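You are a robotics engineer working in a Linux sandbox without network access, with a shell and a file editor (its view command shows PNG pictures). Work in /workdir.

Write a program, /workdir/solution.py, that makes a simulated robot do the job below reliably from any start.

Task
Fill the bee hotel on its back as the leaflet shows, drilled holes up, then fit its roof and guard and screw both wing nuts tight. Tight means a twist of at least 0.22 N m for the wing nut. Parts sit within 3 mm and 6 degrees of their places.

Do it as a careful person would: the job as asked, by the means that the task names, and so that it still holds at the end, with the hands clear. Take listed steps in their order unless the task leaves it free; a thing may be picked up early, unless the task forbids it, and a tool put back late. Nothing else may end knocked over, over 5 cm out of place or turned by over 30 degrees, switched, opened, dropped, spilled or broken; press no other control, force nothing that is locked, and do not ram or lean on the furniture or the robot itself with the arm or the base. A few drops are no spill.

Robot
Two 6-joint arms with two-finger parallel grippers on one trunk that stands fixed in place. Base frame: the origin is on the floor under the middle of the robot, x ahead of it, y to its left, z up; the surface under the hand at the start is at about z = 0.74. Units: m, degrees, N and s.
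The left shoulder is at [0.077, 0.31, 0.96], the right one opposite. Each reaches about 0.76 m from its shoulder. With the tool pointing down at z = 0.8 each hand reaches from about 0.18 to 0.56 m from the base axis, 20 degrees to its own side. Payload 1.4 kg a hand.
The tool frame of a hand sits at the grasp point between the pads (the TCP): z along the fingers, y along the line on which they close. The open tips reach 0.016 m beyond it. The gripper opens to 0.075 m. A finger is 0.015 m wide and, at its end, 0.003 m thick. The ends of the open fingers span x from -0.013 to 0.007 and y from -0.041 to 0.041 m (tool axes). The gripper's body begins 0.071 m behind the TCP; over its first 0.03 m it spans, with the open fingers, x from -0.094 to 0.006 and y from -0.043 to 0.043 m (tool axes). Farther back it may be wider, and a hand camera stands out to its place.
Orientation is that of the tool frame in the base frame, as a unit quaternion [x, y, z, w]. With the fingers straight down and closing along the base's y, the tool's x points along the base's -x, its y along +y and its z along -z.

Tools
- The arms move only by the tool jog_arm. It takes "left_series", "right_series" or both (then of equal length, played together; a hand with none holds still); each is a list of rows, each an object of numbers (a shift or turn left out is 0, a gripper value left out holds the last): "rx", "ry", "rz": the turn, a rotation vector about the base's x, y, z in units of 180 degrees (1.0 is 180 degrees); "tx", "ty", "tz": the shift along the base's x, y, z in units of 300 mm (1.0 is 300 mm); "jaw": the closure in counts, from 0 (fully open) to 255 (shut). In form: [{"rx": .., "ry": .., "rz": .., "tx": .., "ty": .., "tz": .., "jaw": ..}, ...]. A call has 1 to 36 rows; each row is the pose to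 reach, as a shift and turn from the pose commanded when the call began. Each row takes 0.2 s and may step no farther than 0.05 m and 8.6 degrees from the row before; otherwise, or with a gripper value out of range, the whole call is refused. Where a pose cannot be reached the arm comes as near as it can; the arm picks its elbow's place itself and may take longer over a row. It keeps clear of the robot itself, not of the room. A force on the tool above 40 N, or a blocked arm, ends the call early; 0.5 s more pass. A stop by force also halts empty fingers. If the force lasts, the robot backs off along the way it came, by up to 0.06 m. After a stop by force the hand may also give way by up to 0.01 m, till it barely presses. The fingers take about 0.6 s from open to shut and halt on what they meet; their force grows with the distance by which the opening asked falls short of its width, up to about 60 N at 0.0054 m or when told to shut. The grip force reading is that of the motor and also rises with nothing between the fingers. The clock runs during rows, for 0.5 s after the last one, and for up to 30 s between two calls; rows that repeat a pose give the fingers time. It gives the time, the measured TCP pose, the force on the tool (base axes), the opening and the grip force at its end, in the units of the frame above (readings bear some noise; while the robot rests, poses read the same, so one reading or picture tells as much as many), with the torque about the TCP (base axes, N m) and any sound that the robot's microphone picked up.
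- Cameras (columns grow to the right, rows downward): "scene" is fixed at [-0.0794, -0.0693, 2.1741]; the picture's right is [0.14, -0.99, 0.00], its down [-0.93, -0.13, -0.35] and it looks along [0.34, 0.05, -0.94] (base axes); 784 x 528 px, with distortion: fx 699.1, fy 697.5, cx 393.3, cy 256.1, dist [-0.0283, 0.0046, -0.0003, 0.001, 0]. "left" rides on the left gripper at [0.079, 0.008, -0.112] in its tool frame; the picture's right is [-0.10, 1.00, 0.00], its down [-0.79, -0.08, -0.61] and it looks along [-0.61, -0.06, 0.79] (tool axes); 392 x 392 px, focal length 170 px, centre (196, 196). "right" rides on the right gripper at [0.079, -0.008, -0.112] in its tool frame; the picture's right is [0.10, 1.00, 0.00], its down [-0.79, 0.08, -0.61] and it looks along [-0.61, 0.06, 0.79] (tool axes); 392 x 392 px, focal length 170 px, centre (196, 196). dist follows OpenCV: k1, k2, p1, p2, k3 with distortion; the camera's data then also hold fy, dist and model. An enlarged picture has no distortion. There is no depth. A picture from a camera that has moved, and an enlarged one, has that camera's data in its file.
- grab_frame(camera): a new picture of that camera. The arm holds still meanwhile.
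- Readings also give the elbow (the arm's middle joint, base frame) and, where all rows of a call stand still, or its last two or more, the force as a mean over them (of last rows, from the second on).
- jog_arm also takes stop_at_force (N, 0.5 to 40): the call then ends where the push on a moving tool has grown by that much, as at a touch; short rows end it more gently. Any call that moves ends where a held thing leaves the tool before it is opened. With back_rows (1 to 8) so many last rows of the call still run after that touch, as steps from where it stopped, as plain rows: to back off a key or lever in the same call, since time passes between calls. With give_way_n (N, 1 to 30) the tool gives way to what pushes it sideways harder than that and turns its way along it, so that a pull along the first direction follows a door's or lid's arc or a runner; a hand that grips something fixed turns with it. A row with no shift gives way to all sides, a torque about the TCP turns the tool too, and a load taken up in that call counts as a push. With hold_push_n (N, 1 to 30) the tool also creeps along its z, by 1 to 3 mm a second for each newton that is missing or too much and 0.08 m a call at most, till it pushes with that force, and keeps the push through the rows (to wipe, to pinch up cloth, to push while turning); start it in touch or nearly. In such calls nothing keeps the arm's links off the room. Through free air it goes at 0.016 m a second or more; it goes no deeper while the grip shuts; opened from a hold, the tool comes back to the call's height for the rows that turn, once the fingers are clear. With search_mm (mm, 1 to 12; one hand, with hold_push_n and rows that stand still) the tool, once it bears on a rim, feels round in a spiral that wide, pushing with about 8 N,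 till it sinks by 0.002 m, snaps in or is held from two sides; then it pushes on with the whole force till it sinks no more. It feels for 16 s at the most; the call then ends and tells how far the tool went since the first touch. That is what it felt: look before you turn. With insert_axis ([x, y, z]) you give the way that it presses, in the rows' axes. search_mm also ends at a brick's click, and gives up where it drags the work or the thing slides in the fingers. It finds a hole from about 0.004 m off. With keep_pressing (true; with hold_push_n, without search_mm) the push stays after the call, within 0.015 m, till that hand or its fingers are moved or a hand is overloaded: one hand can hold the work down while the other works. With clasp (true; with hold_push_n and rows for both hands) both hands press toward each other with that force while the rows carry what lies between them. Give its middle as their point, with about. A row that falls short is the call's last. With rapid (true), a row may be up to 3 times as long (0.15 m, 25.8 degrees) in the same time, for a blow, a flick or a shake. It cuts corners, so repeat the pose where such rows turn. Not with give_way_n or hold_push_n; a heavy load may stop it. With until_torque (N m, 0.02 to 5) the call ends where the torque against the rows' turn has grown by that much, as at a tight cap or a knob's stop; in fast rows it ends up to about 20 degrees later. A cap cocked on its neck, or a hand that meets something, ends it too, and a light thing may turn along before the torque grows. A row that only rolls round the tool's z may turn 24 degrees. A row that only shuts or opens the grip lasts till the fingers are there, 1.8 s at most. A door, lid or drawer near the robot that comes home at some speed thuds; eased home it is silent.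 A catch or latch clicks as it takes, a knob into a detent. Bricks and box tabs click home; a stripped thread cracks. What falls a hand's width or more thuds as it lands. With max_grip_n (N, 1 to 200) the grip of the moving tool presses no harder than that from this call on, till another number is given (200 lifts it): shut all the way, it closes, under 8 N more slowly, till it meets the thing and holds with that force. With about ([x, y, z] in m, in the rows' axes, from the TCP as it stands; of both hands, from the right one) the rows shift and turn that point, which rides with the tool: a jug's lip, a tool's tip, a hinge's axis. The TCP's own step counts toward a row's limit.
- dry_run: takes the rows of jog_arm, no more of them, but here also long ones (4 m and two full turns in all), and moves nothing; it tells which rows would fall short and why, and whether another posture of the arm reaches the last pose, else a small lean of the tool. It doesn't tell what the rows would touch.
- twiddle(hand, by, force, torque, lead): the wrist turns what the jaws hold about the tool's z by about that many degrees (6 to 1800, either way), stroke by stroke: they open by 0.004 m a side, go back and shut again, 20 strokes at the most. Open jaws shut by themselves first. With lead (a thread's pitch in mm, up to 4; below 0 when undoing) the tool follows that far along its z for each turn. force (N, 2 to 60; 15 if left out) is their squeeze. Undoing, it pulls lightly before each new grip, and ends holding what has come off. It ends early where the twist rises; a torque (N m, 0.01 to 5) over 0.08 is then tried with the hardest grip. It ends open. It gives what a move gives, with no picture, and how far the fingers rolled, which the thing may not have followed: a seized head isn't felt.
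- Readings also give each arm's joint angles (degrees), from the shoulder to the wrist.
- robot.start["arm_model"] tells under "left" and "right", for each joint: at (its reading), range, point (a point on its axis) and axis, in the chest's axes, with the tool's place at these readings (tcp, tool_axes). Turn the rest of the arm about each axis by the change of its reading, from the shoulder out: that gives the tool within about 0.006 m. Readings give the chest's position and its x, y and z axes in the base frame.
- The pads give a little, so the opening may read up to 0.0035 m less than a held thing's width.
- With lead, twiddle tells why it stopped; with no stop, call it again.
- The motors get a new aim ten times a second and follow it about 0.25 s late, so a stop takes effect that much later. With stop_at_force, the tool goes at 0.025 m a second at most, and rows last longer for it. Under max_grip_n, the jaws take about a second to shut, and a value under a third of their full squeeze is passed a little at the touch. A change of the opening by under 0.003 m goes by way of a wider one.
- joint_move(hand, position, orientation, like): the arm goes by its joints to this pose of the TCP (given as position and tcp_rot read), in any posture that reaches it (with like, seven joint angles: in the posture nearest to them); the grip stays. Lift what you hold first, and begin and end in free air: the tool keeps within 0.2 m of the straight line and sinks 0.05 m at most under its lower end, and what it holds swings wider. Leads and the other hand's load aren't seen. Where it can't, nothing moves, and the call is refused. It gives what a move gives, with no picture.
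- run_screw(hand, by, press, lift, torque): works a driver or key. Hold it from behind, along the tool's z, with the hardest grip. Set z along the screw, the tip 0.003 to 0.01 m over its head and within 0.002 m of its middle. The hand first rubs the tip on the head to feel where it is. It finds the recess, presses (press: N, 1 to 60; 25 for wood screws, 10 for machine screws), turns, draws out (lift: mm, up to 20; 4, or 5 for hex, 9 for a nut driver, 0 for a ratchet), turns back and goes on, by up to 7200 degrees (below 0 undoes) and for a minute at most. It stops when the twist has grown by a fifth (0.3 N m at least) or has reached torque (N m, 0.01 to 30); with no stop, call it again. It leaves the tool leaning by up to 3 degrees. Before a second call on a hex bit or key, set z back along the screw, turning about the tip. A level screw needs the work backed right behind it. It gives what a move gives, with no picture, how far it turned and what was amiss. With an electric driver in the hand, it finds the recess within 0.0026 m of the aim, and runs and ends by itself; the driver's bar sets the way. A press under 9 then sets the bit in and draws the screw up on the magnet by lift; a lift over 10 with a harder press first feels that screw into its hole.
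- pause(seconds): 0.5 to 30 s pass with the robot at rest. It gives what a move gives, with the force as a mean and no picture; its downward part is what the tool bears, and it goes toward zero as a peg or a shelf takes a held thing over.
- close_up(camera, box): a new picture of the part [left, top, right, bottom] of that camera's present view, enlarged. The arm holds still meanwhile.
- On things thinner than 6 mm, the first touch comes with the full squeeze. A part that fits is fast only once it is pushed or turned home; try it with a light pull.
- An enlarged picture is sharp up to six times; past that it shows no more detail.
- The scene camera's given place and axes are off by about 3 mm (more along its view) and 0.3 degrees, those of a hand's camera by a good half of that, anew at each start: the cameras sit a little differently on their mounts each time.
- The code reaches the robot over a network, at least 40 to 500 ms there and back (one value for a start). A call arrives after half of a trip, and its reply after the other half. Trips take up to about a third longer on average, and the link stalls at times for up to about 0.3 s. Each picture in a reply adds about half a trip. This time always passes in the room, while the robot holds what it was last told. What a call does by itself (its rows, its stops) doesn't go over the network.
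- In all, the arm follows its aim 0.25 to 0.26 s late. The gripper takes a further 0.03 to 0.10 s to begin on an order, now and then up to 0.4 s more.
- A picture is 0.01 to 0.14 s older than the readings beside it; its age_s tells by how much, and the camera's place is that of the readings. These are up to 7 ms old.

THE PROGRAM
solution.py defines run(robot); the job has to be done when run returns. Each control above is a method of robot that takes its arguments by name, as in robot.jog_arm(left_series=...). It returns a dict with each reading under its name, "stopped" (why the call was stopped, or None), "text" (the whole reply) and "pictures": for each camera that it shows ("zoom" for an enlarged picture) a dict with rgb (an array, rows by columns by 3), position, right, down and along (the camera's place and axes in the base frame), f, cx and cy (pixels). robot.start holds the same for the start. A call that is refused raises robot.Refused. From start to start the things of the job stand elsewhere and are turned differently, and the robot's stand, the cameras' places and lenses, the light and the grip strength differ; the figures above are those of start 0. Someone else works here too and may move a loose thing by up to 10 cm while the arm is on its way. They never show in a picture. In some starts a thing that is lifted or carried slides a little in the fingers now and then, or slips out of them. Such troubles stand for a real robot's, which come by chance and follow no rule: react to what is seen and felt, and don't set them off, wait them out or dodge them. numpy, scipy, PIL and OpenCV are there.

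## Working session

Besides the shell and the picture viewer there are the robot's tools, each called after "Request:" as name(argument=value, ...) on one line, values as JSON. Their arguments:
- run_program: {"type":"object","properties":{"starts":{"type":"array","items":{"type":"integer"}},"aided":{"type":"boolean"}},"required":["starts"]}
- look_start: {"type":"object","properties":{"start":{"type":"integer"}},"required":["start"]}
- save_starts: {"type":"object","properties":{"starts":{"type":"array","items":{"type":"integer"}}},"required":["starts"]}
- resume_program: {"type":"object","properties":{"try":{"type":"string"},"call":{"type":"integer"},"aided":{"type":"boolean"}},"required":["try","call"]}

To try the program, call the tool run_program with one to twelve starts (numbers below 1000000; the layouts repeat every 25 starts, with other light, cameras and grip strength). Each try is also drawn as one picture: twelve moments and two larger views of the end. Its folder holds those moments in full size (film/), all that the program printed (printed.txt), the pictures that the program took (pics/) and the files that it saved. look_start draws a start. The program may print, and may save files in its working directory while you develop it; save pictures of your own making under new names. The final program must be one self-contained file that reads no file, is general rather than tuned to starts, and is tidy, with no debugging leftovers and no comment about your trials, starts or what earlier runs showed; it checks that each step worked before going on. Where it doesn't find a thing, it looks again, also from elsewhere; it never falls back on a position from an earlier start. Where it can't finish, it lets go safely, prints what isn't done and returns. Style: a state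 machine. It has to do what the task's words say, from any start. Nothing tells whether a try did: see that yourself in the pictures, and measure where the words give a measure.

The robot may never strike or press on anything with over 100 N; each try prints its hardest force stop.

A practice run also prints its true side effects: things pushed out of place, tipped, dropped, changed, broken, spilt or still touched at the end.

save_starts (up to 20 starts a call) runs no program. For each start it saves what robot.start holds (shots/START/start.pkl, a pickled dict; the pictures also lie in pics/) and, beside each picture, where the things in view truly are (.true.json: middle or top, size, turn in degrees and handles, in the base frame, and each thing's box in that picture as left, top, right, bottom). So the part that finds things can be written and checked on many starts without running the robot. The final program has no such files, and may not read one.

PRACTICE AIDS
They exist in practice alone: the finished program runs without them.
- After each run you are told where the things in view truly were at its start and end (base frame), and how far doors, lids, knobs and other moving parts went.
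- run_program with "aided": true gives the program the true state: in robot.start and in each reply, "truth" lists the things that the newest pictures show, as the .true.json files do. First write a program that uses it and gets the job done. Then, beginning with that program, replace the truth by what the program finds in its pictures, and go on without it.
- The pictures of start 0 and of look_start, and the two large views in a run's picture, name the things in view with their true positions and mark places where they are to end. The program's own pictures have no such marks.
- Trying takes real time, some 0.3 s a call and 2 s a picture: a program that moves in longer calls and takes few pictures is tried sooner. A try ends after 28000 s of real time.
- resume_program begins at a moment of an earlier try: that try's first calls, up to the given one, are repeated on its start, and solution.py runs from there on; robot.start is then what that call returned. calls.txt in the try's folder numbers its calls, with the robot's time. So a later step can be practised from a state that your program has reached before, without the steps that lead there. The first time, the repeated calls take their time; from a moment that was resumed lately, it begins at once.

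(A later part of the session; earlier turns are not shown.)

```bash
cd /workdir && cat src/job.py src/handle.py
```

```text
from handle import *
import enum

MOST_SETBACKS, MOST_SURVEYS, MOST_MOVES = 12, 4, 16
CENTRED = 0.0028


class State(enum.Enum):
    START = enum.auto()
    CALIBRATE = enum.auto()
    SURVEY = enum.auto()
    CHOOSE = enum.auto()
    INSPECT = enum.auto()
    PICK = enum.auto()
    CARRY = enum.auto()
    VERIFY = enum.auto()
    SCREW = enum.auto()
    SEARCH = enum.auto()
    RECOVER = enum.auto()
    FINISH = enum.auto()
    END = enum.auto()


class Job:
    """The state machine. Each state is a method of its name that does one step and gives the next state."""

    def __init__(self, robot):
        self.robot, self.world = robot, World()
        self.crew = Crew(robot, self.world)
        self.scout = Scout(self.crew)
        self.handler = Handler(self.crew, self.scout)
        self.planner = Planner(self.world, self.crew.arms)
        self.places, self.tries = list(PLACES), collections.Counter()
        self.state, self.resume = State.START, None
        self.thing = self.transfer = self.release = self.sites = self.lost = None

    def run(self):
        while self.state is not State.END:
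            try:
                self.state = getattr(self, self.state.name.lower())()
            except (Setback, self.robot.Refused) as trouble:
                self.state = self.setback(trouble)

    def spent(self, what, most):
        """Count one more try of this sort for the part that is due; True once there were too many."""
        self.tries[what] += 1
        return self.tries[what] > most

    def setback(self, trouble):
        print(f"{self.state.name.lower()}: {trouble}")
        if self.state is State.FINISH:
            return State.END
        if self.state is not State.RECOVER:
            self.resume = self.state
        arm = self.crew.active
        if isinstance(trouble, Slip):
            body, arm.load, place = arm.held()[0], None, self.places[0]
            if self.thing.kind is place.kind and norm(self.world.offset(body, place)[:2]) < 0.01:
                self.world.fit(self.thing, place.T)
            else:
                self.lose(body)
        elif self.state is State.PICK:
            self.planner.shun(self.transfer.T)
        elif self.state is State.CARRY and self.release is not None:
            self.planner.shun(self.release.T @ inv(arm.load.T) if arm.load else arm.T)
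        return State.FINISH if self.spent("setbacks", MOST_SETBACKS) else State.RECOVER

    def lose(self, body):
        """The thing in work is not where it was taken to be; `body` is where it was last."""
        self.lost = Body(body.shape, shifted(body.T, (TABLE + 0.02 - body.middle[2]) * Z))
        if self.thing.kind is CASE:
            self.world.put(self.thing, levelled(body.T, TABLE))
        else:
            self.world.forget(self.thing)
        return State.SEARCH

    def wanted(self):
        return collections.Counter(place.kind for place in self.places)

    def fitted(self):
        """The state that follows when the part that is due is in its place."""
        return State.SCREW if self.thing.kind is NUT else State.VERIFY

    def advance(self):
        self.thing = None
        self.places.pop(0)
        self.tries.clear()
        return State.CHOOSE if self.places else State.FINISH

    def start(self):
        for arm in self.crew.arms:
            try:
                arm.jump(arm.station(*PARK))
            except self.robot.Refused:
                self.crew.go(arm, arm.station(*PARK))
        return State.CALIBRATE

    def calibrate(self):
        self.scout.calibrate()
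        return State.SURVEY

    def survey(self):
        if self.spent("surveys", MOST_SURVEYS):
            return State.FINISH
        self.planner.covered = None
        self.scout.survey(self.wanted())
        return State.CHOOSE

    def search(self):
        if self.thing.kind is CASE:
            self.scout.search_hotel(self.crew.nearest(self.lost.middle))
        else:
            self.scout.search(self.lost, self.wanted())
        self.lost = None
        return State.SURVEY if self.world.missing(self.wanted())[self.thing.kind] else State.CHOOSE

    def plan(self, things):
        """The next transfer toward the part that is due: of the case, of that part, or of something in the way."""
        case, self.sites = self.world.one(CASE), self.planner.better_sites()
        transfer = self.sites and self.planner.best([case], sites=self.sites)
        self.world.reserve(transfer.release.T if transfer else case.T)
        if transfer is None:
            self.sites, place = None, self.places[0]
            things = things or self.planner.vacancy(place)[1][:1] or self.world.loose(place.kind)
            transfer = self.planner.best(things, place if all(thing.kind is place.kind for thing in things) else None)
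        for _ in range(3):
            if transfer is not None and transfer.blockers:
                transfer = self.planner.best(transfer.blockers[:1])
        return transfer if transfer is not None and not transfer.blockers else None

    def choose(self):
        if self.spent("moves", MOST_MOVES):
            return State.FINISH
        world, place = self.world, self.places[0]
        self.thing = world.occupant(place)
        if self.thing is not None:
            world.fit(self.thing, place.T)
            return self.fitted()
        large = [kind for kind in (ROOF, GUARD) if world.missing(self.wanted())[kind]]
        self.transfer = None if large else self.plan(None)
        if self.transfer is None:
            case = world.one(CASE)
            beside = [(*thing.middle, 0.05) for thing in world.loose(place.kind)
                      if 0.08 < norm(case.local(thing.middle)[:2]) < 0.16]
            if beside and self.tries["surveys"] and not self.spent("refuges", 1):
                self.planner.covered = np.array(beside)
                return State.CHOOSE
            return State.SURVEY
        self.thing = self.transfer.thing
        return State.INSPECT

    def inspect(self):
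        if self.thing.kind is CASE:
            self.scout.search_hotel(self.transfer.arm)
        elif not self.scout.inspect(self.transfer.arm, self.thing):
            return self.lose(self.thing)
        self.transfer = self.plan([self.thing] if self.thing.kind is self.places[0].kind else None)
        return State.PICK if self.transfer is not None and self.transfer.thing is self.thing else State.CHOOSE

    def pick(self):
        if not self.handler.approach(self.transfer):
            self.planner.shun(self.transfer.T)
            return State.CHOOSE
        self.handler.grasp(self.transfer)
        return State.CARRY

    def carry(self):
        arm, self.release = self.crew.active, None
        if self.spent("carries", 2 * MOST_MOVES):
            return State.FINISH
        due = self.thing.kind is self.places[0].kind and self.sites is None
        options = self.planner.options(arm, self.thing, self.places[0] if due else None, self.sites)
        release = self.planner.release(arm, self.thing, inv(arm.load.T), arm.load.width, options)
        if release.T is None:
            raise Setback(f"there is no place for the {self.thing.kind.name}")
        self.release = release
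        if release.place is not None:
            return self.fitted() if self.handler.insert(arm, release) else State.CARRY
        if not self.handler.set_down(arm, release):
            return State.CARRY
        return State.SURVEY if self.thing.kind is CASE and self.planner.covered is not None else State.CHOOSE

    def verify(self):
        """See that the part is right down in its place. A nut has been felt to be tight, which counts for more."""
        part = self.thing
        seen = self.scout.check_seat(self.crew.active, part, SEATED)
        if seen is None:
            return self.advance() if part.kind is NUT else self.lose(part)
        if seen.middle[2] - part.middle[2] <= SEATED:
            offset = self.world.offset(seen, self.places[0])[:2]
            if part.kind is LOG and norm(offset) > CENTRED and not self.spent("centrings", 3):
                self.handler.centre(part, offset)
                return State.VERIFY
            return self.advance()
        print(f"The {part.kind.name} does not seem right down.")
        if part.kind is NUT:
            return self.advance() if self.spent("tightenings", 1) else State.SCREW
        part.T, part.seat = seen.T, None
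        return State.CHOOSE

    def screw(self):
        return State.VERIFY if self.handler.screw(self.thing) else self.lose(self.thing)

    def recover(self):
        """Free the hand and draw it up, then take up the work again."""
        arm = self.crew.active
        if arm is not None:
            if arm.load is None:
                arm.open(min(arm.gap + RELEASE_GAP, FULL_GAP))
            else:
                arm.shut(arm.load.thing.kind.squeeze)
            up = rise(arm, arm.q, arm.outline(), UNSEEN_TOP + 0.02)
            arm.play(arm.timed([arm.command(q) for q in up], 0.25))
            if arm.load is not None:
                return State.CARRY
        if self.lost is not None:
            return State.SEARCH
        if self.thing is not None and self.thing.seat is not None:
            return self.fitted()
        return self.resume if self.resume in (State.START, State.CALIBRATE, State.SURVEY) else State.CHOOSE

    def finish(self):
        """Report what is left to do, put down what is still in the hand, and clear the table of the arms."""
        left = ", ".join(f"{count} x {kind.name}" for kind, count in self.wanted().items())
        print(f"Not done: {left}." if left else "The bee hotel is filled, and its roof, guard and nuts are on.")
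        arm = self.crew.active
        if arm is not None and arm.load is not None:
            thing = arm.load.thing
            options = self.planner.options(arm, thing, None, self.sites)
            release = self.planner.release(arm, thing, inv(arm.load.T), arm.load.width, options)
            if release.T is None or not self.handler.set_down(arm, release):
                arm.glide(arm.T, shifted(arm.T, (TABLE - arm.held()[0].corners[:, 2].min()) * Z), 0.03)
                self.handler.let_go(arm, min(arm.gap + RELEASE_GAP, FULL_GAP), HOVER)
        elif arm is not None:
            arm.open(min(arm.gap + RELEASE_GAP, FULL_GAP))
        self.crew.park()
        return State.END


def run(robot):
    Job(robot).run()
from scout import *

SHAKE_ROOM, STEP, PAST, PRESS = 0.012, 0.022, 0.004, 0.007
SEARCH_BEARING, SEARCHES = 1.3, ((0.005, 1, 11), (0.007, 8, 1), (0.0075, 1, 11), (0.01, 1, -11))
NESTLE_WAY = ((-5, -1, 3), (-5, -3, 0), (11, -7, -1), (9, -6, -11))
LIGHT_GRIP, LOG_GAP, DIAGONAL = 5, 0.061, 37
NUT_GRIP, NUT_GAP, NUT_HOVER = 0.019, 0.046, 0.038
PITCH, THREAD, ON_STUD = 0.001, 0.006, 0.012
SEAT_TWIST, FINAL_TWIST, TIGHT = 0.15, 0.7, 0.42


class Handler:
    """The moves by which things are picked up, fitted, set down and screwed."""

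    def __init__(self, crew, scout):
        self.crew, self.world, self.scout = crew, crew.world, scout

    def hover(self, arm, T, thing, gap):
        """A pose above the grip at T from which the open fingers can slide onto the thing."""
        spheres = arm.spheres(gap)
        lift = thing.corners[:, 2].max() + SHAKE_ROOM - lowest(T, spheres[spheres[:, 2] > 0])
        ways = [(share, (1 - share) * way_out(T) - share * T[:3, 2]) for share in (0, 0.4, 0.8)]
        options = [(share + 60 * abs(more), shifted(T, way / way[2] * (lift + more)))
                   for share, way in ways for more in (0, 0.01, 0.02, -0.008)]
        poses = np.array([hand for _, hand in options])
        costs = self.world.crowding(poses, spheres, self.world.without(), thing)[0] + [cost for cost, _ in options]
        costs += np.where(joint_margin(arm.joints(poses)) > 1.5, 0.3 * stretch(arm.joints(poses)), np.inf)
        if not np.isfinite(costs).any():
            raise Setback(f"the {thing.kind.name} can't be approached")
        return poses[np.argmin(costs)]

    def approach(self, transfer):
        """Bring the open fingers around the thing; False if it is no longer there."""
        arm, thing = transfer.arm, transfer.thing
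        for _ in range(3):
            planned = transfer.T
            above = self.hover(arm, planned, thing, transfer.gap)
            if norm(difference(above, arm.T)) > 0.05 or arm is not self.crew.active or abs(arm.gap - transfer.gap) > 0.002:
                self.crew.go(arm, arm.joints(above), gap=transfer.gap)
            arm.settle(above, 0.003)
            if not self.scout.glance(arm, thing):
                return False
            if norm((transfer.T - planned)[:3, 3]) < 0.004:
                break
        arm.glide(transfer.T @ inv(planned) @ above, transfer.T, 0.045)
        return True

    def grasp(self, transfer):
        """Shut the fingers and lift the thing clear of its pegs. A skewed pinch is light until the thing is free to turn."""
        arm, thing, grip = transfer.arm, transfer.thing, transfer.grip
        skewed = not np.allclose(transfer.hand, grip.T)
        arm.shut(LIGHT_GRIP + 6 * thing.kind.weight if skewed else thing.kind.squeeze)
        if not -0.0045 < arm.gap - grip.width < (0.016 if skewed else 0.003):
            raise Setback(f"the fingers missed the {thing.kind.name}")
        miss = difference(inv(arm.T) @ thing.T @ transfer.frame, inv(transfer.hand))
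        spin = turn(Y, math.degrees(miss[4]))
        point = apply(inv(arm.T) @ thing.T @ transfer.frame, transfer.hand[:3, 3]) * (1, 0, 1)
        self.world.take(thing)
        arm.take(Load(thing, pose(spin, point) @ inv(grip.T), grip.width))
        arm.glide(arm.T, shifted(arm.T, 0.028 * Z), 0.03 if skewed else 0.05, rest=False)
        if skewed:
            arm.shut(thing.kind.squeeze)

    def let_go(self, arm, gap, lift, seat=None):
        """Hand the weight over, open without springing aside, and draw the fingers off."""
        thing, arm.load.weight = arm.load.thing, 0.0
        arm.push(0)
        if seat is None:
            self.world.put(thing, arm.held()[0].T)
        else:
            self.world.fit(thing, seat)
        self.withdraw(arm, gap, lift)

    @staticmethod
    def withdraw(arm, gap, lift=NUT_HOVER):
        arm.open(gap)
        arm.glide(arm.T, shifted(arm.T, lift * way_out(arm.T)), 0.05, rest=False)

    @staticmethod
    def nestle(arm, T, side):
        """Tip the roof so that one corner of its tongue leads, and slide that corner into its groove."""
        roof = T @ arm.load.T
        tipped = turned(T, turn(roof[:3, 1], 4 * side), apply(roof, TONGUE_FOOT * Z))
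        back, down, home, deep = (shifted(tipped, roof[:3, :3] @ vec(side * x, y, z) / 1000) for x, y, z in NESTLE_WAY)
        arm.glide(T, back, 0.015, rest=False)
        legs = ((back, down, 3), (down, home, 16), (home, deep, 8))
        arm.play(arm.led([back] + [between(A, B, (k + 1) / rows) for A, B, rows in legs for k in range(rows)], 1.0))

    def lower(self, arm, place, line, top, goal):
        """Lower the load along a line of tool poses, feeling for the way in where it catches; False if it stays stuck."""
        def height():
            return goal + (arm.T - line(goal))[2, 3]

        level, searches, stuck = top, 0, top
        bottom = goal - PAST * (len(place.releases) == 1)
        while level > goal + 0.0005:
            mark = max([bottom, level - STEP] + [catch - PRESS for catch in place.catches if catch - PRESS < level - 0.001])
            arm.glide(line(min(level, height())), line(mark), 0.025, rest=False)
            if any(mark < catch and 0.002 < catch - height() < 0.0065 for catch in place.catches):
                arm.glide(line(mark), line(mark - PAST), 0.025, rest=False)
                mark -= PAST
            caught = any(mark < catch and -0.003 < catch - height() < 0.005 for catch in place.catches)
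            searches *= height() > stuck - 0.0045
            if not caught and height() < max(mark + PRESS, goal + 0.003):
                level = mark
            elif searches and height() < min(goal + 0.012, place.catches[-1] - 0.005):
                break
            elif searches < len(SEARCHES):
                level = stuck = height()
                if place.kind is ROOF and level < place.catches[-1] + 0.003 and searches < 2:
                    self.nestle(arm, line(level), (1, -1)[searches])
                else:
                    arm.wiggle(line(level), SEARCH_BEARING, *SEARCHES[searches])
                searches += 1
            else:
                arm.push(0)
                arm.glide(arm.T, line(top), 0.03, rest=False)
                return False
        return True

    def insert(self, arm, release):
        """Steer the load over its place by sight and lower it; False if it or the case has moved and a new plan is due."""
        place, load, case = release.place, arm.load, self.world.one(CASE)
        top = place.entry + LOOK_HEIGHT
        goal = apply(inv(case.T) @ release.T, load.thing.shape.middle)[2] - apply(place.T, load.thing.shape.middle)[2]
        seat = shifted(inv(case.T) @ release.T, -goal * Z)

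        def line(height):
            return case.T @ shifted(seat, height * Z) @ inv(load.T)

        planned = line(top)
        high = max(height for height in top + vec(0, 0.01, 0.02) if height == top or joint_margin(arm.joints(line(height))) > 2)
        self.crew.go(arm, arm.joints(line(high)), STILL)
        foot = load.thing.shape.corners[load.thing.shape.corners[:, 2] < 0.005]
        for attempt in range(3):
            if not self.scout.see_hotel(arm):
                self.scout.search_hotel(arm)
                return False
            if not attempt or self.scout.see_load(arm):
                self.scout.see_load(arm, self.scout.side_views(arm))
            change = difference(line(top), planned)
            if norm(change[:3]) > 0.015 or norm(change[3:]) > 0.07:
                return False
            error = np.linalg.norm((apply(arm.T @ load.T, foot) - apply(case.T @ seat, foot))[:, :2], axis=1).max()
            if attempt and error < 0.8 * place.play or attempt == 2:
                break
            arm.settle(line(top), 0.01, 1)
        if not self.lower(arm, place, line, top, goal):
            load.misfits += 1
            raise Setback(f"the {place.kind.name} did not go in")
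        self.let_go(arm, release.gap, min(0.045, top - goal + 0.02), seat)
        return True

    def set_down(self, arm, release):
        """Set the load down on the table; False if it has moved in the fingers and a new plan is due."""
        load, planned = arm.load, release.T @ inv(arm.load.T)
        self.crew.go(arm, arm.joints(shifted(planned, (HOVER - 0.005) * Z)))
        arm.settle(shifted(planned, (HOVER - 0.01) * Z), 0.004)
        self.scout.see_load(arm)
        goal = release.T @ inv(load.T)
        if norm(difference(goal, planned)[3:]) > 0.12 or joint_margin(arm.joints(goal)) < 1:
            return False
        arm.glide(shifted(goal, (HOVER - 0.01) * Z), shifted(goal, -PAST * Z), 0.025)
        self.let_go(arm, release.gap, HOVER - 0.005)
        self.world.move(load.thing, shifted(release.T, (load.thing.T - release.T)[:3, 3] * (1, 1, 0)))
        return True

    def centre(self, log, offset):
        """Pinch the log across the diagonal of its compartment along which it lies off; that draws it to the middle."""
        case, top = self.world.one(CASE), log.seat[:3, 3] + (LENGTH + 0.004) * Z
        way = 90 + math.copysign(DIAGONAL, offset[0] * offset[1])
        grips = np.array([pose(tool_axes(way + back, slant), top) for back in (0, 180) for slant in (-10, 0, 10)])
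        costs = np.array([strain(arm, case.T @ grips, HOVER, 15, 33) for arm in self.crew.arms])
        which, k = np.unravel_index(np.argmin(costs), costs.shape)
        arm, grip, above = self.crew.arms[which], grips[k], shifted(grips[k], 0.03 * Z)
        self.crew.go(arm, arm.joints(case.T @ above), gap=LOG_GAP)
        for _ in range(2):
            arm.settle(case.T @ above, 0.002)
            if not self.scout.see_hotel(arm):
                raise Setback("the case has been moved")
        arm.glide(case.T @ above, case.T @ grip, 0.015, rest=False)
        arm.shut(LIGHT_GRIP)
        arm.push(0)
        self.withdraw(arm, 0.055)

    def tighten(self, arm):
        """Press the hotel down and twist with the wrist; True once the nut holds against it, False if it turns on."""
        clockwise = MIRROR[arm.side]
        arm.shut(60)
        arm.push(8)
        for count in range(25):
            arm.push(15, FINAL_TWIST)
            twist = clockwise * (arm.aim - arm.sag - arm.q)[5] * STIFFNESS[5]
            if twist > TIGHT or clockwise * arm.q[5] > 100 or count > 5 and twist < SEAT_TWIST:
                break
        arm.push(8)
        arm.push(0)
        return twist > TIGHT

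    def screw(self, nut):
        """Run a nut down its stud by half turns, then tighten it; False if it isn't on the stud."""
        arm = min(self.crew.arms, key=lambda arm: norm((nut.middle - ARM_BASE[arm.side])[:2]))

        def hand(roll, height):
            return pose(tool_axes(heading(nut.middle - ARM_BASE[arm.side]), 0, -roll), nut.T[:3, 3] + (NUT_GRIP + height) * Z)

        def rolled(start, end, height, step):
            return arm.led([hand(roll, height) for roll in np.linspace(start, end, math.ceil(abs(end - start) / step) + 1)])

        self.crew.go(arm, arm.joints(hand(0, NUT_HOVER)), STILL // 2, NUT_GAP)
        seen = self.scout.check_seat(arm, nut, ON_STUD)
        if seen is None:
            return False
        height = float(np.clip((seen.T - nut.T)[2, 3], 0, ON_STUD))
        roll = wrap(heading(nut.middle - ARM_BASE[arm.side]) - heading(seen.T[:, 0]) + 12, 180) - 12
        if norm(difference(hand(0, NUT_HOVER), arm.T)) > 0.05:
            self.crew.go(arm, arm.joints(hand(roll, NUT_HOVER)))
        arm.settle(hand(roll, NUT_HOVER), 0.002)
        if not self.scout.see_hotel(arm):
            raise Setback("the case has been moved")
        arm.glide(hand(roll, NUT_HOVER), hand(roll, height), 0.04)
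        height = min(height, THREAD)
        for _ in range(22):
            arm.shut(NUT.squeeze)
            if abs(arm.gap - 0.0135) > 0.003:
                self.withdraw(arm, NUT_GAP)
                return False
            end = 90
            if not arm.play(rolled(roll, end, height - 0.003, 7.5), until_torque=SEAT_TWIST):
                if self.tighten(arm):
                    self.withdraw(arm, 0.03)
                    return True
                end = wrap(heading(nut.middle - ARM_BASE[arm.side]) - heading(-arm.T[:, 0]))
            height, roll = max(height - PITCH * (end - roll) / 360, 0), end - 180 if end > 75 else end
            arm.open(NUT_GAP)
            if roll != end:
                arm.play(rolled(end, roll, height + 0.001, 20), rapid=True)
                arm.play([arm.aim] * 2)
        raise Setback("the wing nut does not get tight")
```

```bash
cd /workdir && cat src/planner.py
```

```text
from world import *

HOVER, LOOK_HEIGHT = 0.04, 0.011
SPARE_GAPS, RELEASE_GAP = (0.022, 0.011), 0.009
REGRIP_COST, MISFIT_COST = 9.0, 2.0
SMALL = 0.035
COMPARTMENTS = [(a * 0.055, b * 0.045, 0) for a in (-1, 1) for b in (-1, 1)]
FEET = CASE.shape.spheres[CASE.shape.spheres[:, 2] < 0.02] + (0, 0, 0.001, 0)
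EAVES = placed(ROOF_PLACE.T, ROOF.shape.spheres[ROOF.shape.spheres[:, 2] < 0.02])


class Goals:
    """Poses at which a thing may be let go, with what each costs and the things that lie in its way."""

    def __init__(self, poses, costs, place=None, blockers=None):
        self.poses, self.costs, self.place = np.array(poses).reshape(-1, 4, 4), np.array(costs, float), place
        self.blockers = blockers or [[]] * len(self.costs)

    def best(self, count, bias):
        chosen = cheapest(self.costs + bias, count)
        return Goals(self.poses[chosen], self.costs[chosen], self.place, [self.blockers[k] for k in chosen])


class Transfer:
    """One pick and one release. `frame` is the thing's own frame turned by a symmetry, `hand` the tool's pose in it."""

    def __init__(self, arm, thing, grip, frame, hand, gap, release):
        self.arm, self.thing, self.grip, self.frame, self.hand, self.gap = arm, thing, grip, frame, hand, gap
        self.release, self.cost, self.blockers = release, release.cost, list(release.blockers)

    @property
    def T(self):
        return self.thing.T @ self.frame @ self.hand


class Release:
    """Where a held thing is to be let go: in its place, or on the table when that is None."""

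    def __init__(self, cost=np.inf, T=None, place=None, gap=None, blockers=()):
        self.cost, self.T, self.place, self.gap, self.blockers = cost, T, place, gap, blockers


def way_out(hands):
    """The direction in which open fingers leave a thing: upward, along their pads."""
    closing = hands[..., :3, 1]
    up = Z - closing * closing[..., 2:]
    return up / np.linalg.norm(up, axis=-1, keepdims=True).clip(1e-6)


def lean_of(hands):
    return np.degrees(np.arccos(np.clip(-hands[..., 2, 2], -1, 1)))


def stretch(q):
    """The cost of a nearly straight elbow, with which the hand is least sure."""
    return excess(-np.nan_to_num(q[..., 2]), -44, 5)


def strain(arm, hands, lift, easy_lean, most_lean):
    """What each tool pose costs the arm, which also has to reach it lifted; infinite where it can't."""
    cost, lean = np.full(hands.shape[:-2], np.inf), lean_of(hands)
    keep = lean < most_lean
    q = arm.joints(hands[keep])
    margin = np.minimum(joint_margin(q), joint_margin(arm.joints(shifted(hands[keep], lift * Z))))
    effort = excess(-margin, -14, 7) + stretch(q) + (q[:, 5] / 150) ** 2 + (lean[keep] / easy_lean) ** 2
    cost[keep] = np.where(margin > 2.5, effort, np.inf)
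    return cost


def cheapest(costs, count):
    order = np.argsort(costs, axis=None)[:count]
    return order[np.isfinite(costs.ravel()[order])]


class Planner:
    """Chooses the arm, the grip and the goal for the next move of a thing."""

    def __init__(self, world, arms):
        self.world, self.arms, self.failures = world, arms, []
        self.settled = self.covered = None

    def shun(self, hand):
        """Make poses like this one, at which a step has failed, dearer."""
        self.failures.append(hand)

    def shunned(self, hands):
        cost = np.zeros(hands.shape[:-2])
        for failed in self.failures:
            near = np.linalg.norm(hands[..., :3, 3] - failed[:3, 3], axis=-1) < 0.025
            cost += 2.0 * near * ((hands[..., :3, :3] * failed[:3, :3]).sum((-1, -2)) > 2.85)
        return cost

    def vacancy(self, place, *but):
        """What the room costs a part in its place, and the loose things that would first have to go."""
        seat = shifted(self.world.one(CASE).T @ place.T, 0.003 * Z)
        others = [other for other in self.world.without(*but, *self.world.hotel()) if other.kind is not TRUNK]
        cost, blockers = self.world.crowding(seat[None], place.kind.shape.spheres, others, roomy=0.004)
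        return cost[0], [other for other in blockers[0] if other.kind not in FIXED]

    def insertions(self, thing, place):
        seat, (cost, blockers) = self.world.one(CASE).T @ place.T, self.vacancy(place, thing)
        poses = [shifted(seat, height * Z) @ same for height in place.releases for same in place.turns]
        heights = np.array(place.releases)
        costs = np.repeat(cost + 60 * heights + excess(heights, place.catches[-1] - 0.0035, 0.002), len(place.turns))
        return Goals(poses, costs, place, [blockers] * len(poses))

    def rests(self, arm, thing):
        """Ways to set a thing down: upright, or if need be lying with its top toward the arm."""
        kind, poses, costs = thing.kind, [], []
        tilts = (0, -12, 12, -22, 22) if kind is NUT else (0,)
        standing = [(turn(X, tilt), range(0, 360, 15), REGRIP_COST + abs(tilt) / 15) for tilt in tilts]
        lying = [(R @ same, None, 2.5 * REGRIP_COST) for R, _, _ in kind.postures[1:] for same in (UPRIGHT, turn(Z, 180))]
        for postures in (standing, lying):
            radius = max((np.linalg.norm(((kind.shape.corners - kind.shape.middle) @ R.T)[:, :2], axis=1).max()
                          for R, _, _ in postures), default=0)
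            for spot, spot_cost in self.world.spots(arm, thing, min(radius, SMALL), 6 if radius < SMALL else 40) if postures else ():
                for R, yaws, cost in postures:
                    facing = heading(ARM_BASE[arm.side] - spot) - heading(R[:, 2])
                    for yaw in yaws or facing + np.arange(-45, 46, 15):
                        poses.append(kind.resting(turn(Z, yaw) @ R, *spot))
                        costs.append(cost + spot_cost)
        goals = Goals(poses, costs)
        if poses and kind.shape.radius > 1.5 * SMALL:
            others = self.world.without(thing)
            room = gaps(shifted(goals.poses, 0.003 * Z), kind.shape.spheres, others + self.world.reserved)
            room[:, :len(others)] += FAR_OFF * np.array([other.kind in GROUND for other in others]) * (room[:, :len(others)] > 0)
            goals.costs += np.where(room.min(1) > 0.006, REGRIP_COST + excess(-room.min(1), -0.02, 0.008), np.inf)
        return goals

    def pick_costs(self, arm, thing):
        """The tool poses for each grip, symmetry and skew, and what each costs before looking at the room."""
        kind = thing.kind
        hands = thing.T @ kind.symmetries[:, None] @ np.array([grip.skewed for grip in kind.grips])[:, None]
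        costs = strain(arm, hands, 0.03, 35, 80) + (SKEWS / 9) ** 2 + (SKEWS != 0) + self.shunned(hands)
        return hands, costs + np.array([grip.cost for grip in kind.grips])[:, None, None]

    def roof_costs(self, poses):
        """For each pose of the case, the strain of bringing the roof there; it is too large to be set down on the way."""
        best = np.full(len(poses), 30.0 * len(self.world.loose(ROOF)))
        for roof in self.world.loose(ROOF):
            for arm in self.arms:
                picks = self.pick_costs(arm, roof)[1].min((1, 2))
                usable = cheapest(picks, 60)
                hands = poses[:, None] @ ROOF_PLACE.T @ np.array([grip.T for grip in ROOF.grips])[usable]
                costs = picks[usable] + strain(arm, hands, ROOF_PLACE.entry + LOOK_HEIGHT + 0.015, 15, 30)
                best = np.minimum(best, costs.min(1, initial=np.inf))
        return best

    def overhang(self, poses, spheres):
        """How far the spheres reach over the table's front edge at each pose."""
        return TABLE_FRONT - carried(inv(self.world.one(BENCH).T) @ poses, spheres[:, :3])[..., 0].min(-1)

    def footing(self, poses, outline):
        """What the room costs the case at each pose, and the small things that would first have to go.

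        The outline has to keep clear of the large things."""
        others = self.world.without(*self.world.hotel())
        large = [other for other in others if other.kind in (*GROUND, LEAFLET, ROOF, GUARD)]
        small = [other for other in others if other not in large and other.kind not in FIXED]
        costs, blockers = [], []
        for part in np.array_split(poses, len(poses) // 100 + 1) if len(poses) else ():
            firm, soft = gaps(part, outline, large).min(1), gaps(part, FEET, small, 0.05)
            costs += list(np.where(firm > 0.004, excess(-firm, -0.02, 0.009), np.inf)
                          + np.where(soft < 0.015, 6.0, excess(-soft, -0.05, 0.025)).sum(1))
            blockers += [[small[k] for k in np.flatnonzero(row)] for row in soft < 0.015]
        return np.array(costs), blockers

    def site_goals(self, poses):
        """How well the case would stand at the poses for the rest of the job."""
        def farthest(side, points):
            return np.linalg.norm(carried(poses, points)[..., :2] - ARM_BASE[side][:2], axis=-1).max(-1)

        cost = excess(farthest("left", COMPARTMENTS), 0.46, 0.04) + excess(farthest("right", COMPARTMENTS), 0.48, 0.06)
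        cost += excess(farthest("right", [(0, 0.125, 0)]), 0.47, 0.04)
        for stud in (vec(STUD_X, 0, 0), vec(-STUD_X, 0, 0)):
            cost += excess(np.minimum(*(farthest(side, [stud]) for side in ARM_BASE)), 0.43, 0.015)
        cost += excess(self.overhang(poses, FEET), -0.025, 0.012) + excess(self.overhang(poses, EAVES), -0.005, 0.02)
        room, blockers = self.footing(poses, np.vstack([FEET, EAVES]))
        roof = np.concatenate([self.roof_costs(part) for part in np.array_split(poses, len(poses) // 100 + 1)])
        return Goals(poses, cost + room + roof, None, blockers)

    def sites(self):
        """The best poses for the case in the lane between the tray and the parts board."""
        case, bench = self.world.one(CASE), self.world.one(BENCH)
        lane = [(x, y, 0) for x in np.arange(-0.11, 0.03, 0.015) for y in np.arange(-0.345, -0.23, 0.015)]
        turns = np.array([turn(Z, heading(bench.T[:, 0]) + yaw) for yaw in range(0, 360, 30)])
        poses = np.array([pose(R, (*point[:2], TABLE)) for R in turns for point in apply(bench.T, lane)])
        return self.site_goals(poses).best(60, 1 - poses[:, :3, 0] @ case.T[:3, 0])

    def refuges(self):
        """Free poses near the case that keep it off the balls in `covered`, where something has to be got at."""
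        case, steps = self.world.one(CASE), np.arange(-0.16, 0.161, 0.016)
        poses = np.array([pose(turn(Z, heading(case.T[:, 0]) + yaw), (*(case.T[:2, 3] + (x, y)), TABLE))
                          for x in steps for y in steps for yaw in (0, -30, 30, -60, 60)])
        beyond = np.abs((self.covered[:, :3] - poses[:, None, :3, 3]) @ poses[:, :3, :3]) - CASE.shape.half
        poses = poses[(beyond.max(2) > self.covered[:, 3]).all(1) & (self.overhang(poses, FEET) < -0.01)]
        room, blockers = self.footing(poses, FEET)
        return Goals(poses, room, None, blockers).best(60, 30 * np.linalg.norm(poses[:, :3, 3] - case.T[:3, 3], axis=1))

    def better_sites(self):
        """The sites to which the case should be moved; None if it may stay, which holds until it is found elsewhere.

        A tilted case has something under its raised side."""
        case = self.world.one(CASE)
        if case.tilted:
            sole = placed(case.T, FEET * (1, 1, 0, 0))
            self.covered = sole[sole[:, 2] > TABLE + 0.6 * (sole[:, 2].max() - TABLE)] + (0, 0, 0, 0.01)
        if self.covered is not None:
            return self.refuges()
        if self.settled is None or norm(difference(case.T, self.settled) * np.repeat([1, 0.1], 3)) > 0.02:
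            sites, bother = self.sites(), 4 if self.world.hotel() == [case] else 15
            if sites.costs.min(initial=np.inf) + bother < self.site_goals(case.T[None]).costs[0]:
                return sites
            self.settled = case.T
        return None

    def goal_strain(self, arm, goals, hand):
        """The cost of each goal for a thing held with the tool at `hand` in its frame, before looking at the room."""
        hands = goals.poses @ hand
        costs = goals.costs + self.shunned(hands)
        if arm.load is not None:
            costs += (3 - (hands[:, :3, :3] * arm.T[:3, :3]).sum((1, 2))) / 8
            costs += 0 if goals.place is None else MISFIT_COST * arm.load.misfits
        if goals.place is None:
            return costs + strain(arm, hands, HOVER, 35, 70)
        return costs + strain(arm, hands, goals.place.entry + LOOK_HEIGHT, 15, 33)

    def release(self, arm, thing, hand, width, options):
        """The best of the goals for a thing held with the tool at `hand` in its frame."""
        best = Release()
        others = self.world.without(*self.world.hotel()) if thing.kind is CASE else self.world.without(thing)
        for goals in options:
            costs = self.goal_strain(arm, goals, hand)
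            chosen = cheapest(costs, 100)
            if len(chosen) and costs[chosen[0]] < best.cost:
                gap = min(width + (RELEASE_GAP if goals.place else SPARE_GAPS[0]), FULL_GAP)
                crowding, blockers = self.world.crowding(goals.poses[chosen] @ hand, arm.spheres(gap), others,
                                                         roomy=0.005 if goals.place else ROOMY)
                if arm.load is not None:
                    crowding[[bool(goals.blockers[k] + row) for k, row in zip(chosen, blockers)]] = np.inf
                k = np.argmin(costs[chosen] + crowding)
                if costs[chosen[k]] + crowding[k] < best.cost:
                    best = Release(costs[chosen[k]] + crowding[k], goals.poses[chosen[k]], goals.place, gap,
                                   goals.blockers[chosen[k]] + blockers[k])
        return best

    def transfer(self, arm, thing, options, limit):
        """The cheapest pick and release by this arm, if there is one under the limit."""
        kind, best = thing.kind, None
        hands, picks = self.pick_costs(arm, thing)
        bounds = picks.min((1, 2))
        for k in np.flatnonzero(bounds < limit):
            bounds[k] += min(self.goal_strain(arm, goals, kind.grips[k].T).min(initial=np.inf) for goals in options)
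        for k in np.argsort(bounds):
            if bounds[k] >= limit:
                break
            grip, chosen = kind.grips[k], cheapest(picks[k], 60)
            release = self.release(arm, thing, grip.T, grip.width, options)
            for gap in sorted({min(grip.width + spare, FULL_GAP) for spare in SPARE_GAPS}, reverse=True):
                if release.cost + picks[k].min() >= limit:
                    break
                crowding, blockers = self.world.crowding(hands[k].reshape(-1, 4, 4)[chosen], arm.spheres(gap), self.world.without(), thing)
                costs = picks[k].ravel()[chosen] + crowding + release.cost
                j = np.argmin(costs)
                if costs[j] < limit:
                    same, skew = divmod(chosen[j], len(SKEWS))
                    best = Transfer(arm, thing, grip, kind.symmetries[same], grip.skewed[skew], gap, release)
                    best.cost = limit = costs[j]
                    best.blockers += blockers[j]
        return best

    def options(self, arm, thing, place, sites):
        """The goals for a thing: its place, if that is due, and spots on the table; for the case, its sites."""
        if thing.kind is CASE:
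            return [sites]
        return ([self.insertions(thing, place)] if place else []) + [self.rests(arm, thing)]

    def best(self, things, place=None, sites=None):
        """The cheapest transfer of any of the things, by either arm."""
        best = None
        pairs = [(norm((thing.middle - ARM_BASE[arm.side])[:2]), thing, arm) for thing in things for arm in self.arms]
        pairs = sorted((entry for entry in pairs if entry[0] < 0.79), key=lambda entry: abs(entry[0] - 0.35))
        for direct in (True, False) if place else (False,):
            for _, thing, arm in pairs:
                limit = best.cost if best else 200.0
                if direct or limit > REGRIP_COST + 2:
                    options = [self.insertions(thing, place)] if direct else self.options(arm, thing, None, sites)
                    best = self.transfer(arm, thing, options, limit) or best
        return best
```

```bash
cd /workdir && cat exp/lg.py; python exp/lg.py 034_start65 | cut -c1-260 | tail -70
```

```text
import sys,re
run=sys.argv[1]; a=int(sys.argv[2]) if len(sys.argv)>2 else 0; b=int(sys.argv[3]) if len(sys.argv)>3 else 9999; full=len(sys.argv)>4
n=0; out=[]
for l in open('/workdir/runs/%s/log.txt'%run):
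    l=l.rstrip(); m=re.match(r'([A-Z]+) (\d+) t(\d+)',l)
    if m:
        n=int(m[2])
        if a<=n<=b and m[1] not in ('INSPECT','PICK','VERIFY','CARRY') or full and a<=n<=b: out.append('%s %s t%s'%m.groups())
        continue
    if not a<=n<=b: continue
    l=re.sub(r'\s+',' ',l).replace('[ ','[').replace('-0. ','0 ').replace('. ',' ').replace('.]',']')
    if not full:
        l=re.sub(r' sag .*','',l); l=re.sub(r'(hotel \d+ q\S+) \[.*?\]',r'\1',l)
        if l.startswith(' plan') and out and any(o[:18]==l[:18] for o in out[-2:]): out=[o for k,o in enumerate(out) if not(k>=len(out)-2 and o[:18]==l[:18])]
    out.append(l[:260] if 'found' not in l else (l if full else ' found .. '+l[l.index('missing'):]))
s=''
for o in out: s+=('\n' if o[0]!=' ' or o.startswith((' plan',' SETB',' lower',' tight')) else ' |')+o.strip()
print(s)
lower 266 goal -0 ok (-0.3 0.3 53) (-0.8 0.6 30) (-1.1 0.2 19) (-0.1 0.7 -2) |hotel 271 q0.78 |part 272 q0.88 [0.3 0.2 -0.7 0 -0.1 0 ]
CHOOSE 272 t520 |again 277 q0.89 2 [-1.2 0.5 0.3 0.1 -0.2 -2.5]
plan l bamboo cane (0.444 0.406 0.763) yaw -2 tilt 2 r0.40 lean 4 skew 0 gap 40 -> place lean 5 cost 0.2 0.1s |glance 280 q0.68 [0.9 0.9 -0.1 -0.2 -0.2 0 ] |grasp 283 [1 -0.8 0.3 0 0 -0.2] gap 16.9 of 18.0 |side q0.77 [-0.5 2.3 -0.6 0.8 -0.2 0.5] across 0.68 |
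lower 296 goal 0 ok (-0.0 -1.2 50) (0.6 -2.0 28) (0.2 -0.5 16) (-0.2 -0.2 2) |hotel 301 q0.87 |part 302 q0.82 [0.1 -0.2 0.1 -0.2 0 0 ]
CHOOSE 302 t578 |again 307 q0.89 2 [2.8 3.9 -0.2 0 -0.1 0 ]
plan r bamboo cane (0.316 0.082 0.777) yaw 0 tilt 0 r0.46 lean 5 skew 0 gap 40 -> place lean 5 cost 1.8 0.5s |glance 311 q0.77 [-0.3 -0.9 -0.5 0.5 -0.3 0 ] |grasp 314 [-1.1 1.2 1.1 0 -0.1 0.2] gap 16.3 of 18.0 |side q0.82 [-3.2 -1.1 -1.2 -0.5 0.2 -0.1] across 
lower 327 goal 16 ok (1.2 0.1 50) (1.4 0.1 28) (1.1 0.2 16) (0.0 0.2 16) |hotel 332 q0.75 |part 333 q0.88 [-0.3 0.6 0.6 0 0.2 0 ]
CHOOSE 333 t642 |again 338 q0.97 2 [-0.4 -0.3 -0.8 0.1 -0.1 0 ]
plan l bamboo cane (0.500 0.126 0.775) yaw -0 tilt 0 r0.47 lean 5 skew 0 gap 40 -> place lean 5 cost 1.7 0.3s |glance 341 q0.54 [0.3 0.4 -1.6 0.4 0.3 0 ] |grasp 344 [0.7 0.7 -0.5 -0.1 0 -0.1] gap 15.7 of 18.0 |side q0.80 [-0.3 2.4 0 0.5 -0.1 0.4] across 0.82 |
lower 356 goal 19 ok (-0.3 -0.5 49) (-0.0 -1.0 28) (-0.3 -0.0 15) |hotel 361 q0.89 |part 362 q0.90 [0.1 0.1 -0.3 -0.4 -0.4 0 ]
CHOOSE 362 t702 |again 366 q0.97 2 [1 -1.3 -0.4 0.1 -0.1 0.2]
plan l bamboo cane (0.486 0.009 0.768) yaw 0 tilt 0 r0.52 lean 5 skew 0 gap 40 -> place lean 5 cost 2.7 0.3s |glance 369 q0.78 [0.9 0.2 -0.7 0 -0.1 0 ] |grasp 372 [0 0.6 0 -0.1 -0.1 0.2] gap 15.7 of 18.0 |side q0.77 [-1 4.6 -1.2 0.4 0.1 0.1] across 0.41 |hotel
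lower 388 goal 19 ok (0.4 -0.5 50) (0.0 0.4 32) (0.1 0.0 22) (0.3 -0.2 22) w(-0.8 -1.8 16) (-0.0 -0.6 20) (-0.4 -0.5 16) |hotel 393 q0.78 |part 394 q0.94 [0.6 -0.1 -0.5 0.1 -0.3 0 ]
CHOOSE 394 t767 |again 398 q0.94 2 [1.7 -0.3 -0.7 0.1 -0.1 0.1]
plan l bamboo cane (0.540 0.009 0.768) yaw 0 tilt 0 r0.56 lean 25 skew 0 gap 40 -> place lean 25 cost 4.9 0.4s |glance 401 q0.65 [-1.1 0.7 -1.3 0.3 0.3 0 ] |grasp 404 [-0.3 0.4 1.3 -0.3 -0.1 -0.1] gap 16.4 of 18.0 |side q0.83 [-0.4 1 1.6 0.1 -0.1 0.1] across 0
lower 417 goal 16 ok (-0.3 -0.7 51) (-0.3 -1.5 29) (0.5 -0.3 17) (0.2 0.3 18) |hotel 422 q0.89 |part 423 q0.85 [0.4 0.4 0.1 -0.4 -0.5 0 ]
CHOOSE 423 t822 |again 427 q0.96 2 [0.8 0.8 -0.3 0.1 0.1 -0.1]
plan l nesting tube (0.269 0.394 0.768) yaw -0 tilt 1 r0.23 lean 20 skew 0 gap 46 -> place lean 20 cost 4.0 0.2s |glance 430 q0.69 [-0.3 -0.1 -2.3 0.5 0.7 0 ] |grasp 433 [-1.4 0.6 -0.4 -0.1 0 0.1] gap 21.5 of 24.0 |side q0.83 [-3.9 4.9 0.2 0.8 0 0.3] across 0.
lower 445 goal 19 ok (-1.0 -2.8 49) (-0.9 -1.0 27) (1.0 1.1 18) |hotel 450 q0.85 |part 451 q0.84 [0.6 -0.8 -0.3 -0.5 -0.5 0 ]
CHOOSE 451 t875 |again 455 q0.91 2 [-1.8 -0.5 1 0.3 0 -1.3]
plan l nesting tube (0.575 0.135 0.770) yaw -1 tilt 1 r0.54 lean 20 skew 0 gap 46 -> place lean 20 cost 4.2 0.1s |glance 458 q0.84 [-0.5 -0.3 2 0.3 0.4 0 ] |grasp 461 [1.1 0.3 3.6 -0.3 0 0.1] gap 22.0 of 24.0 |side q0.83 [-3.5 3.1 -1.3 0.6 0.1 0.4] across 0.82
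lower 475 goal 16 ok (-0.6 0.5 56) (-0.9 0.8 52) (-0.4 0.6 28) (-0.8 1.5 19) (-0.5 1.3 18) |hotel 480 q0.82 |part 481 q0.77 [1.3 -1.1 -0.2 -0.5 -0.2 0 ]
CHOOSE 481 t930 |again 485 q0.93 2 [-1 2.5 -0.6 0.3 0 -0.1]
plan l nesting tube (0.697 0.254 0.768) yaw -0 tilt 0 r0.64 lean 40 skew 0 gap 46 -> spot (0.40 0.20) yaw -15 tilt 0 lean 40 cost 12.2 0.3s |glance 489 q0.84 [1 0.3 -2.2 0.5 1 0.3] |grasp 492 [-0.5 0.7 -4.8 -0.3 0.3 0.1] gap 22.3 of 24.0 |hotel 480 q0.82 load 
CHOOSE 502 t980 |again 506 q0.96 2 [-3.5 0.3 -0.6 0.3 0.1 -0.2]
plan l nesting tube (0.400 0.301 0.776) yaw -0 tilt 0 r0.34 lean 15 skew 0 gap 46 -> place lean 15 cost 2.9 0.3s |glance 509 q0.76 [-0.9 -1.2 -3.3 0.3 0.5 0.1] |grasp 512 [-0.1 1 -0.4 -0.2 0.1 -0.1] gap 21.7 of 24.0 |side q0.78 [-0.7 2.1 -0.6 0.5 -0.3 0.1] acr
lower 524 goal 19 ok (-0.1 -0.0 51) (-0.7 -1.3 29) (-0.7 -0.2 16) |hotel 529 q0.89 |part 530 q0.73 [0.4 0.1 -0.2 -0.4 -0.5 0 ]
CHOOSE 530 t1031
plan r nesting tube (0.526 -0.150 0.752) yaw -106 tilt 90 r0.49 lean 35 skew 0 gap 46 -> spot (0.45 -0.42) yaw 15 tilt 0 lean 55 cost 13.7 3.1s |again 535 q0.00 2 [-53.4 -20.4 0 0 0 15.3]
SEARCH 535 t1050 |found .. missing {'nesting tube': 1} 1s |found .. missing {} 0s
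CHOOSE 543 t1067
plan r nesting tube (0.397 -0.106 0.831) yaw 28 tilt 90 r0.39 lean 70 skew 0 gap 46 -> place lean 20 cost 7.8 0.4s |again 547 q0.17 2 [0.3 -0.7 -0.1 0 0 6.1]
SEARCH 547 t1076 |found .. missing {'nesting tube': 1} 1s |found .. missing {'nesting tube': 1} 1s
SURVEY 555 t1091 |again 644 q0.87 66 [1 3.5 -1.5 0.3 -0.4 0.4] |found .. missing {'nesting tube': 1} 31s |found .. missing {} 2s
CHOOSE 644 t1186
plan NONE
SURVEY 644 t1186 |again 733 q0.82 66 [-1.8 -1.5 -1.2 -0.1 0 -0.1] |found .. missing {'nesting tube': 1, 'roof': 1} 34s |found .. missing {'nesting tube': 1, 'roof': 1} 3s |found .. missing {'roof': 1} 1s |found .. missing {'roof': 1} 0s |found .. missing {'roo
CHOOSE 759 t1401
SURVEY 759 t1401 |again 848 q0.81 66 [0.4 1.2 0 0.1 0.1 0.1] |found .. missing {'nesting tube': 1} 28s |found .. missing {'nesting tube': 1} 2s |found .. missing {} 0s
CHOOSE 854 t1537 |again 858 q0.78 2 [-0.1 0.9 -0.8 0 -0.1 0.2]
plan l nesting tube (0.625 0.215 0.750) yaw 1 tilt 90 r0.57 lean 45 skew 0 gap 46 -> spot (0.40 0.25) yaw 75 tilt 0 lean 45 cost 13.4 1.2s |glance 861 q0.80 [2.1 -0.7 -1.8 0 0.2 0.2] |grasp 864 [1.5 -0.3 2.5 0 -0.2 -0.1] gap 21.6 of 24.0 |hotel 529 q0.89 load 
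CHOOSE 871 t1577 |again 875 q0.90 2 [2.4 0.4 -0.8 0.2 0 -0.1]
plan l nesting tube (0.405 0.252 0.776) yaw 75 tilt 0 r0.35 lean 15 skew 0 gap 46 -> place lean 15 cost 2.8 0.2s |glance 878 q0.74 [-1.7 0.9 -3.2 0.3 0.5 0 ] |grasp 881 [0.6 -1.5 0 -0.3 -0.1 -0.1] gap 21.4 of 24.0 |side q0.77 [-1.1 2.2 0.3 0.3 -0.1 0.3] across
lower 897 goal 19 ok (-0.6 -1.6 49) (0.5 -0.4 29) (0.5 0.2 19) |hotel 902 q0.88 |part 903 q0.75 [0 -0.4 0.2 -0.2 -0.5 0 ]
CHOOSE 903 t1637 |again 908 q0.80 2 [-0.3 -2.4 0.3 0 0 -0.4]
plan r drilled block (0.283 -0.624 0.769) yaw 45 tilt 0 r0.39 lean 0 skew 0 gap 51 -> place lean 0 cost 1.7 0.1s |glance 911 q0.84 [0.6 0.4 0.4 -0.2 0.3 0.8] |grasp 914 [-2.7 -0.4 -1.4 0.5 0.1 -0.4] gap 28.3 of 28.8 |side q0.87 [-2.8 -5.3 -0.9 -0.4 0.1 -0.3] a
lower 932 goal 16 ok (0.9 -0.1 53) (0.4 -0.2 31) (1.3 -0.3 19) w(-0.2 1.1 17) (-0.7 -0.1 17) (-0.0 -0.1 13) |hotel 937 q0.85 |part 938 q0.92 [-0.5 -0.4 3.6 -0.2 -0.6 -0.2] |hotel 940 q0.88 |part 941 q0.99 [-0.6 -0.9 0.7 0 0 -0.4]
CHOOSE 941 t1712 |again 946 q0.81 2 [-0.1 0.5 -0.6 0.3 0.2 0.9]
plan l drilled block (0.544 0.395 0.768) yaw 172 tilt 1 r0.49 lean 6 skew 0 gap 51 -> place lean 5 cost 3.6 0.1s |glance 949 q0.85 [0.7 0.5 -0.2 0.5 0.2 0.3] |grasp 952 [1 0.6 1.3 -0.1 -0.2 -0.1] gap 28.8 of 28.8 |side q0.78 [1.4 2.6 -1 0.5 -0.3 0.3] across 0.
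lower 966 goal 16 ok (0.9 0.4 54) (0.9 0.9 51) (0.6 -0.4 26) (0.1 -0.5 16) (-0.0 0.5 14) |hotel 971 q0.91 |part 972 q0.90 [0.8 0.9 0.8 0 -0.5 0.1]
CHOOSE 972 t1768 |again 977 q0.85 2 [3.4 2.8 0.5 -0.2 0.2 0.2]
plan r birch log (0.377 0.057 0.777) yaw 0 tilt 0 r0.48 lean 10 skew 0 gap 72 -> place lean 10 cost 2.3 0.3s |glance 980 q0.69 [1.2 -0.4 0.4 -0.2 0.4 0 ] |grasp 983 [-1.8 0.6 0.1 -0.1 -0.1 0.2] gap 49.0 of 50.0 |side q0.91 [2.1 -0.7 -1.2 0.1 -0.1 0.2] across 0
lower 998 goal 16 ok (1.1 -0.5 53) (1.0 -0.5 30) (0.2 -0.5 16) |hotel 1003 q0.81 |part 1004 q0.95 [-0.7 -0.9 1.7 -0.2 -0.3 0 ]
CHOOSE 1004 t1831
plan r roof (0.214 -0.400 0.791) yaw -111 tilt 5 r0.18 lean 5 skew 0 gap 31 -> place lean 0 cost 2.0 0.0s |again 1008 q0.38 2 [3.4 2.6 1.7 1.6 0.4 0.3]
SEARCH 1008 t1840 |found .. missing {'roof': 1} 1s |found .. missing {'roof': 1} 0s
SURVEY 1016 t1858 |again 1105 q0.87 66 [-1.3 0.8 0 0 0 0.1] |found .. missing {} 21s
CHOOSE 1105 t1951
plan r roof (0.215 -0.406 0.783) yaw -111 tilt 0 r0.19 lean 0 skew 0 gap 31 -> place lean 0 cost 2.0 0.0s |again 1110 q0.37 2 [9.8 -3.4 5.2 -3.9 2.9 0.5]
SEARCH 1110 t1984 |found .. missing {'roof': 1} 1s |found .. missing {'roof': 1} 0s |found .. missing {'roof': 1} 0s
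SURVEY 1124 t2015 |again 1213 q0.84 66 [-0.2 -0.1 0 -0.1 0 -0.1] |found .. missing {'roof': 1} 18s |found .. missing {'roof': 1} 0s |found .. missing {'roof': 1} 0s |found .. missing {'roof': 1} 0s |found .. missing {'roof': 1} 0s
CHOOSE 1233 t2177
SURVEY 1233 t2177 |again 1322 q0.82 66 [-0.7 -0.1 -0.2 0.1 0.1 0.1] |found .. missing {'roof': 1} 23s |found .. missing {'roof': 1} 0s |found .. missing {'roof': 1} 0s |! 1329 stopped in row 13 (right hand): the force on the tool passed its limit at 40 N (the 
SETBACK 1329 Setback stopped in row 13 (right hand): the force on the tool passed its limit at 40 N (the readings are from after the stop); the commanded pose is now the measured one
RECOVER 1329 t2309
SURVEY 1331 t2311 |jump 1332 right [1.3 -0.1 2.1 0 -0.2 0 ] |jump 1378 left [-0.2 -0.8 -0.4 -0.2 0 0 ] |again 1422 q0.87 66 [0.1 0 -0.3 -0.1 -0.1 0 ] |found .. missing {'roof': 1, 'wing nut': 1} 24s |found .. missing {'roof': 1, 'wing nut': 1} 6s |found .. mis
CHOOSE 1450 t2503
SURVEY 1450 t2503
FINISH 1450 t2503
END 1452 t2511
```

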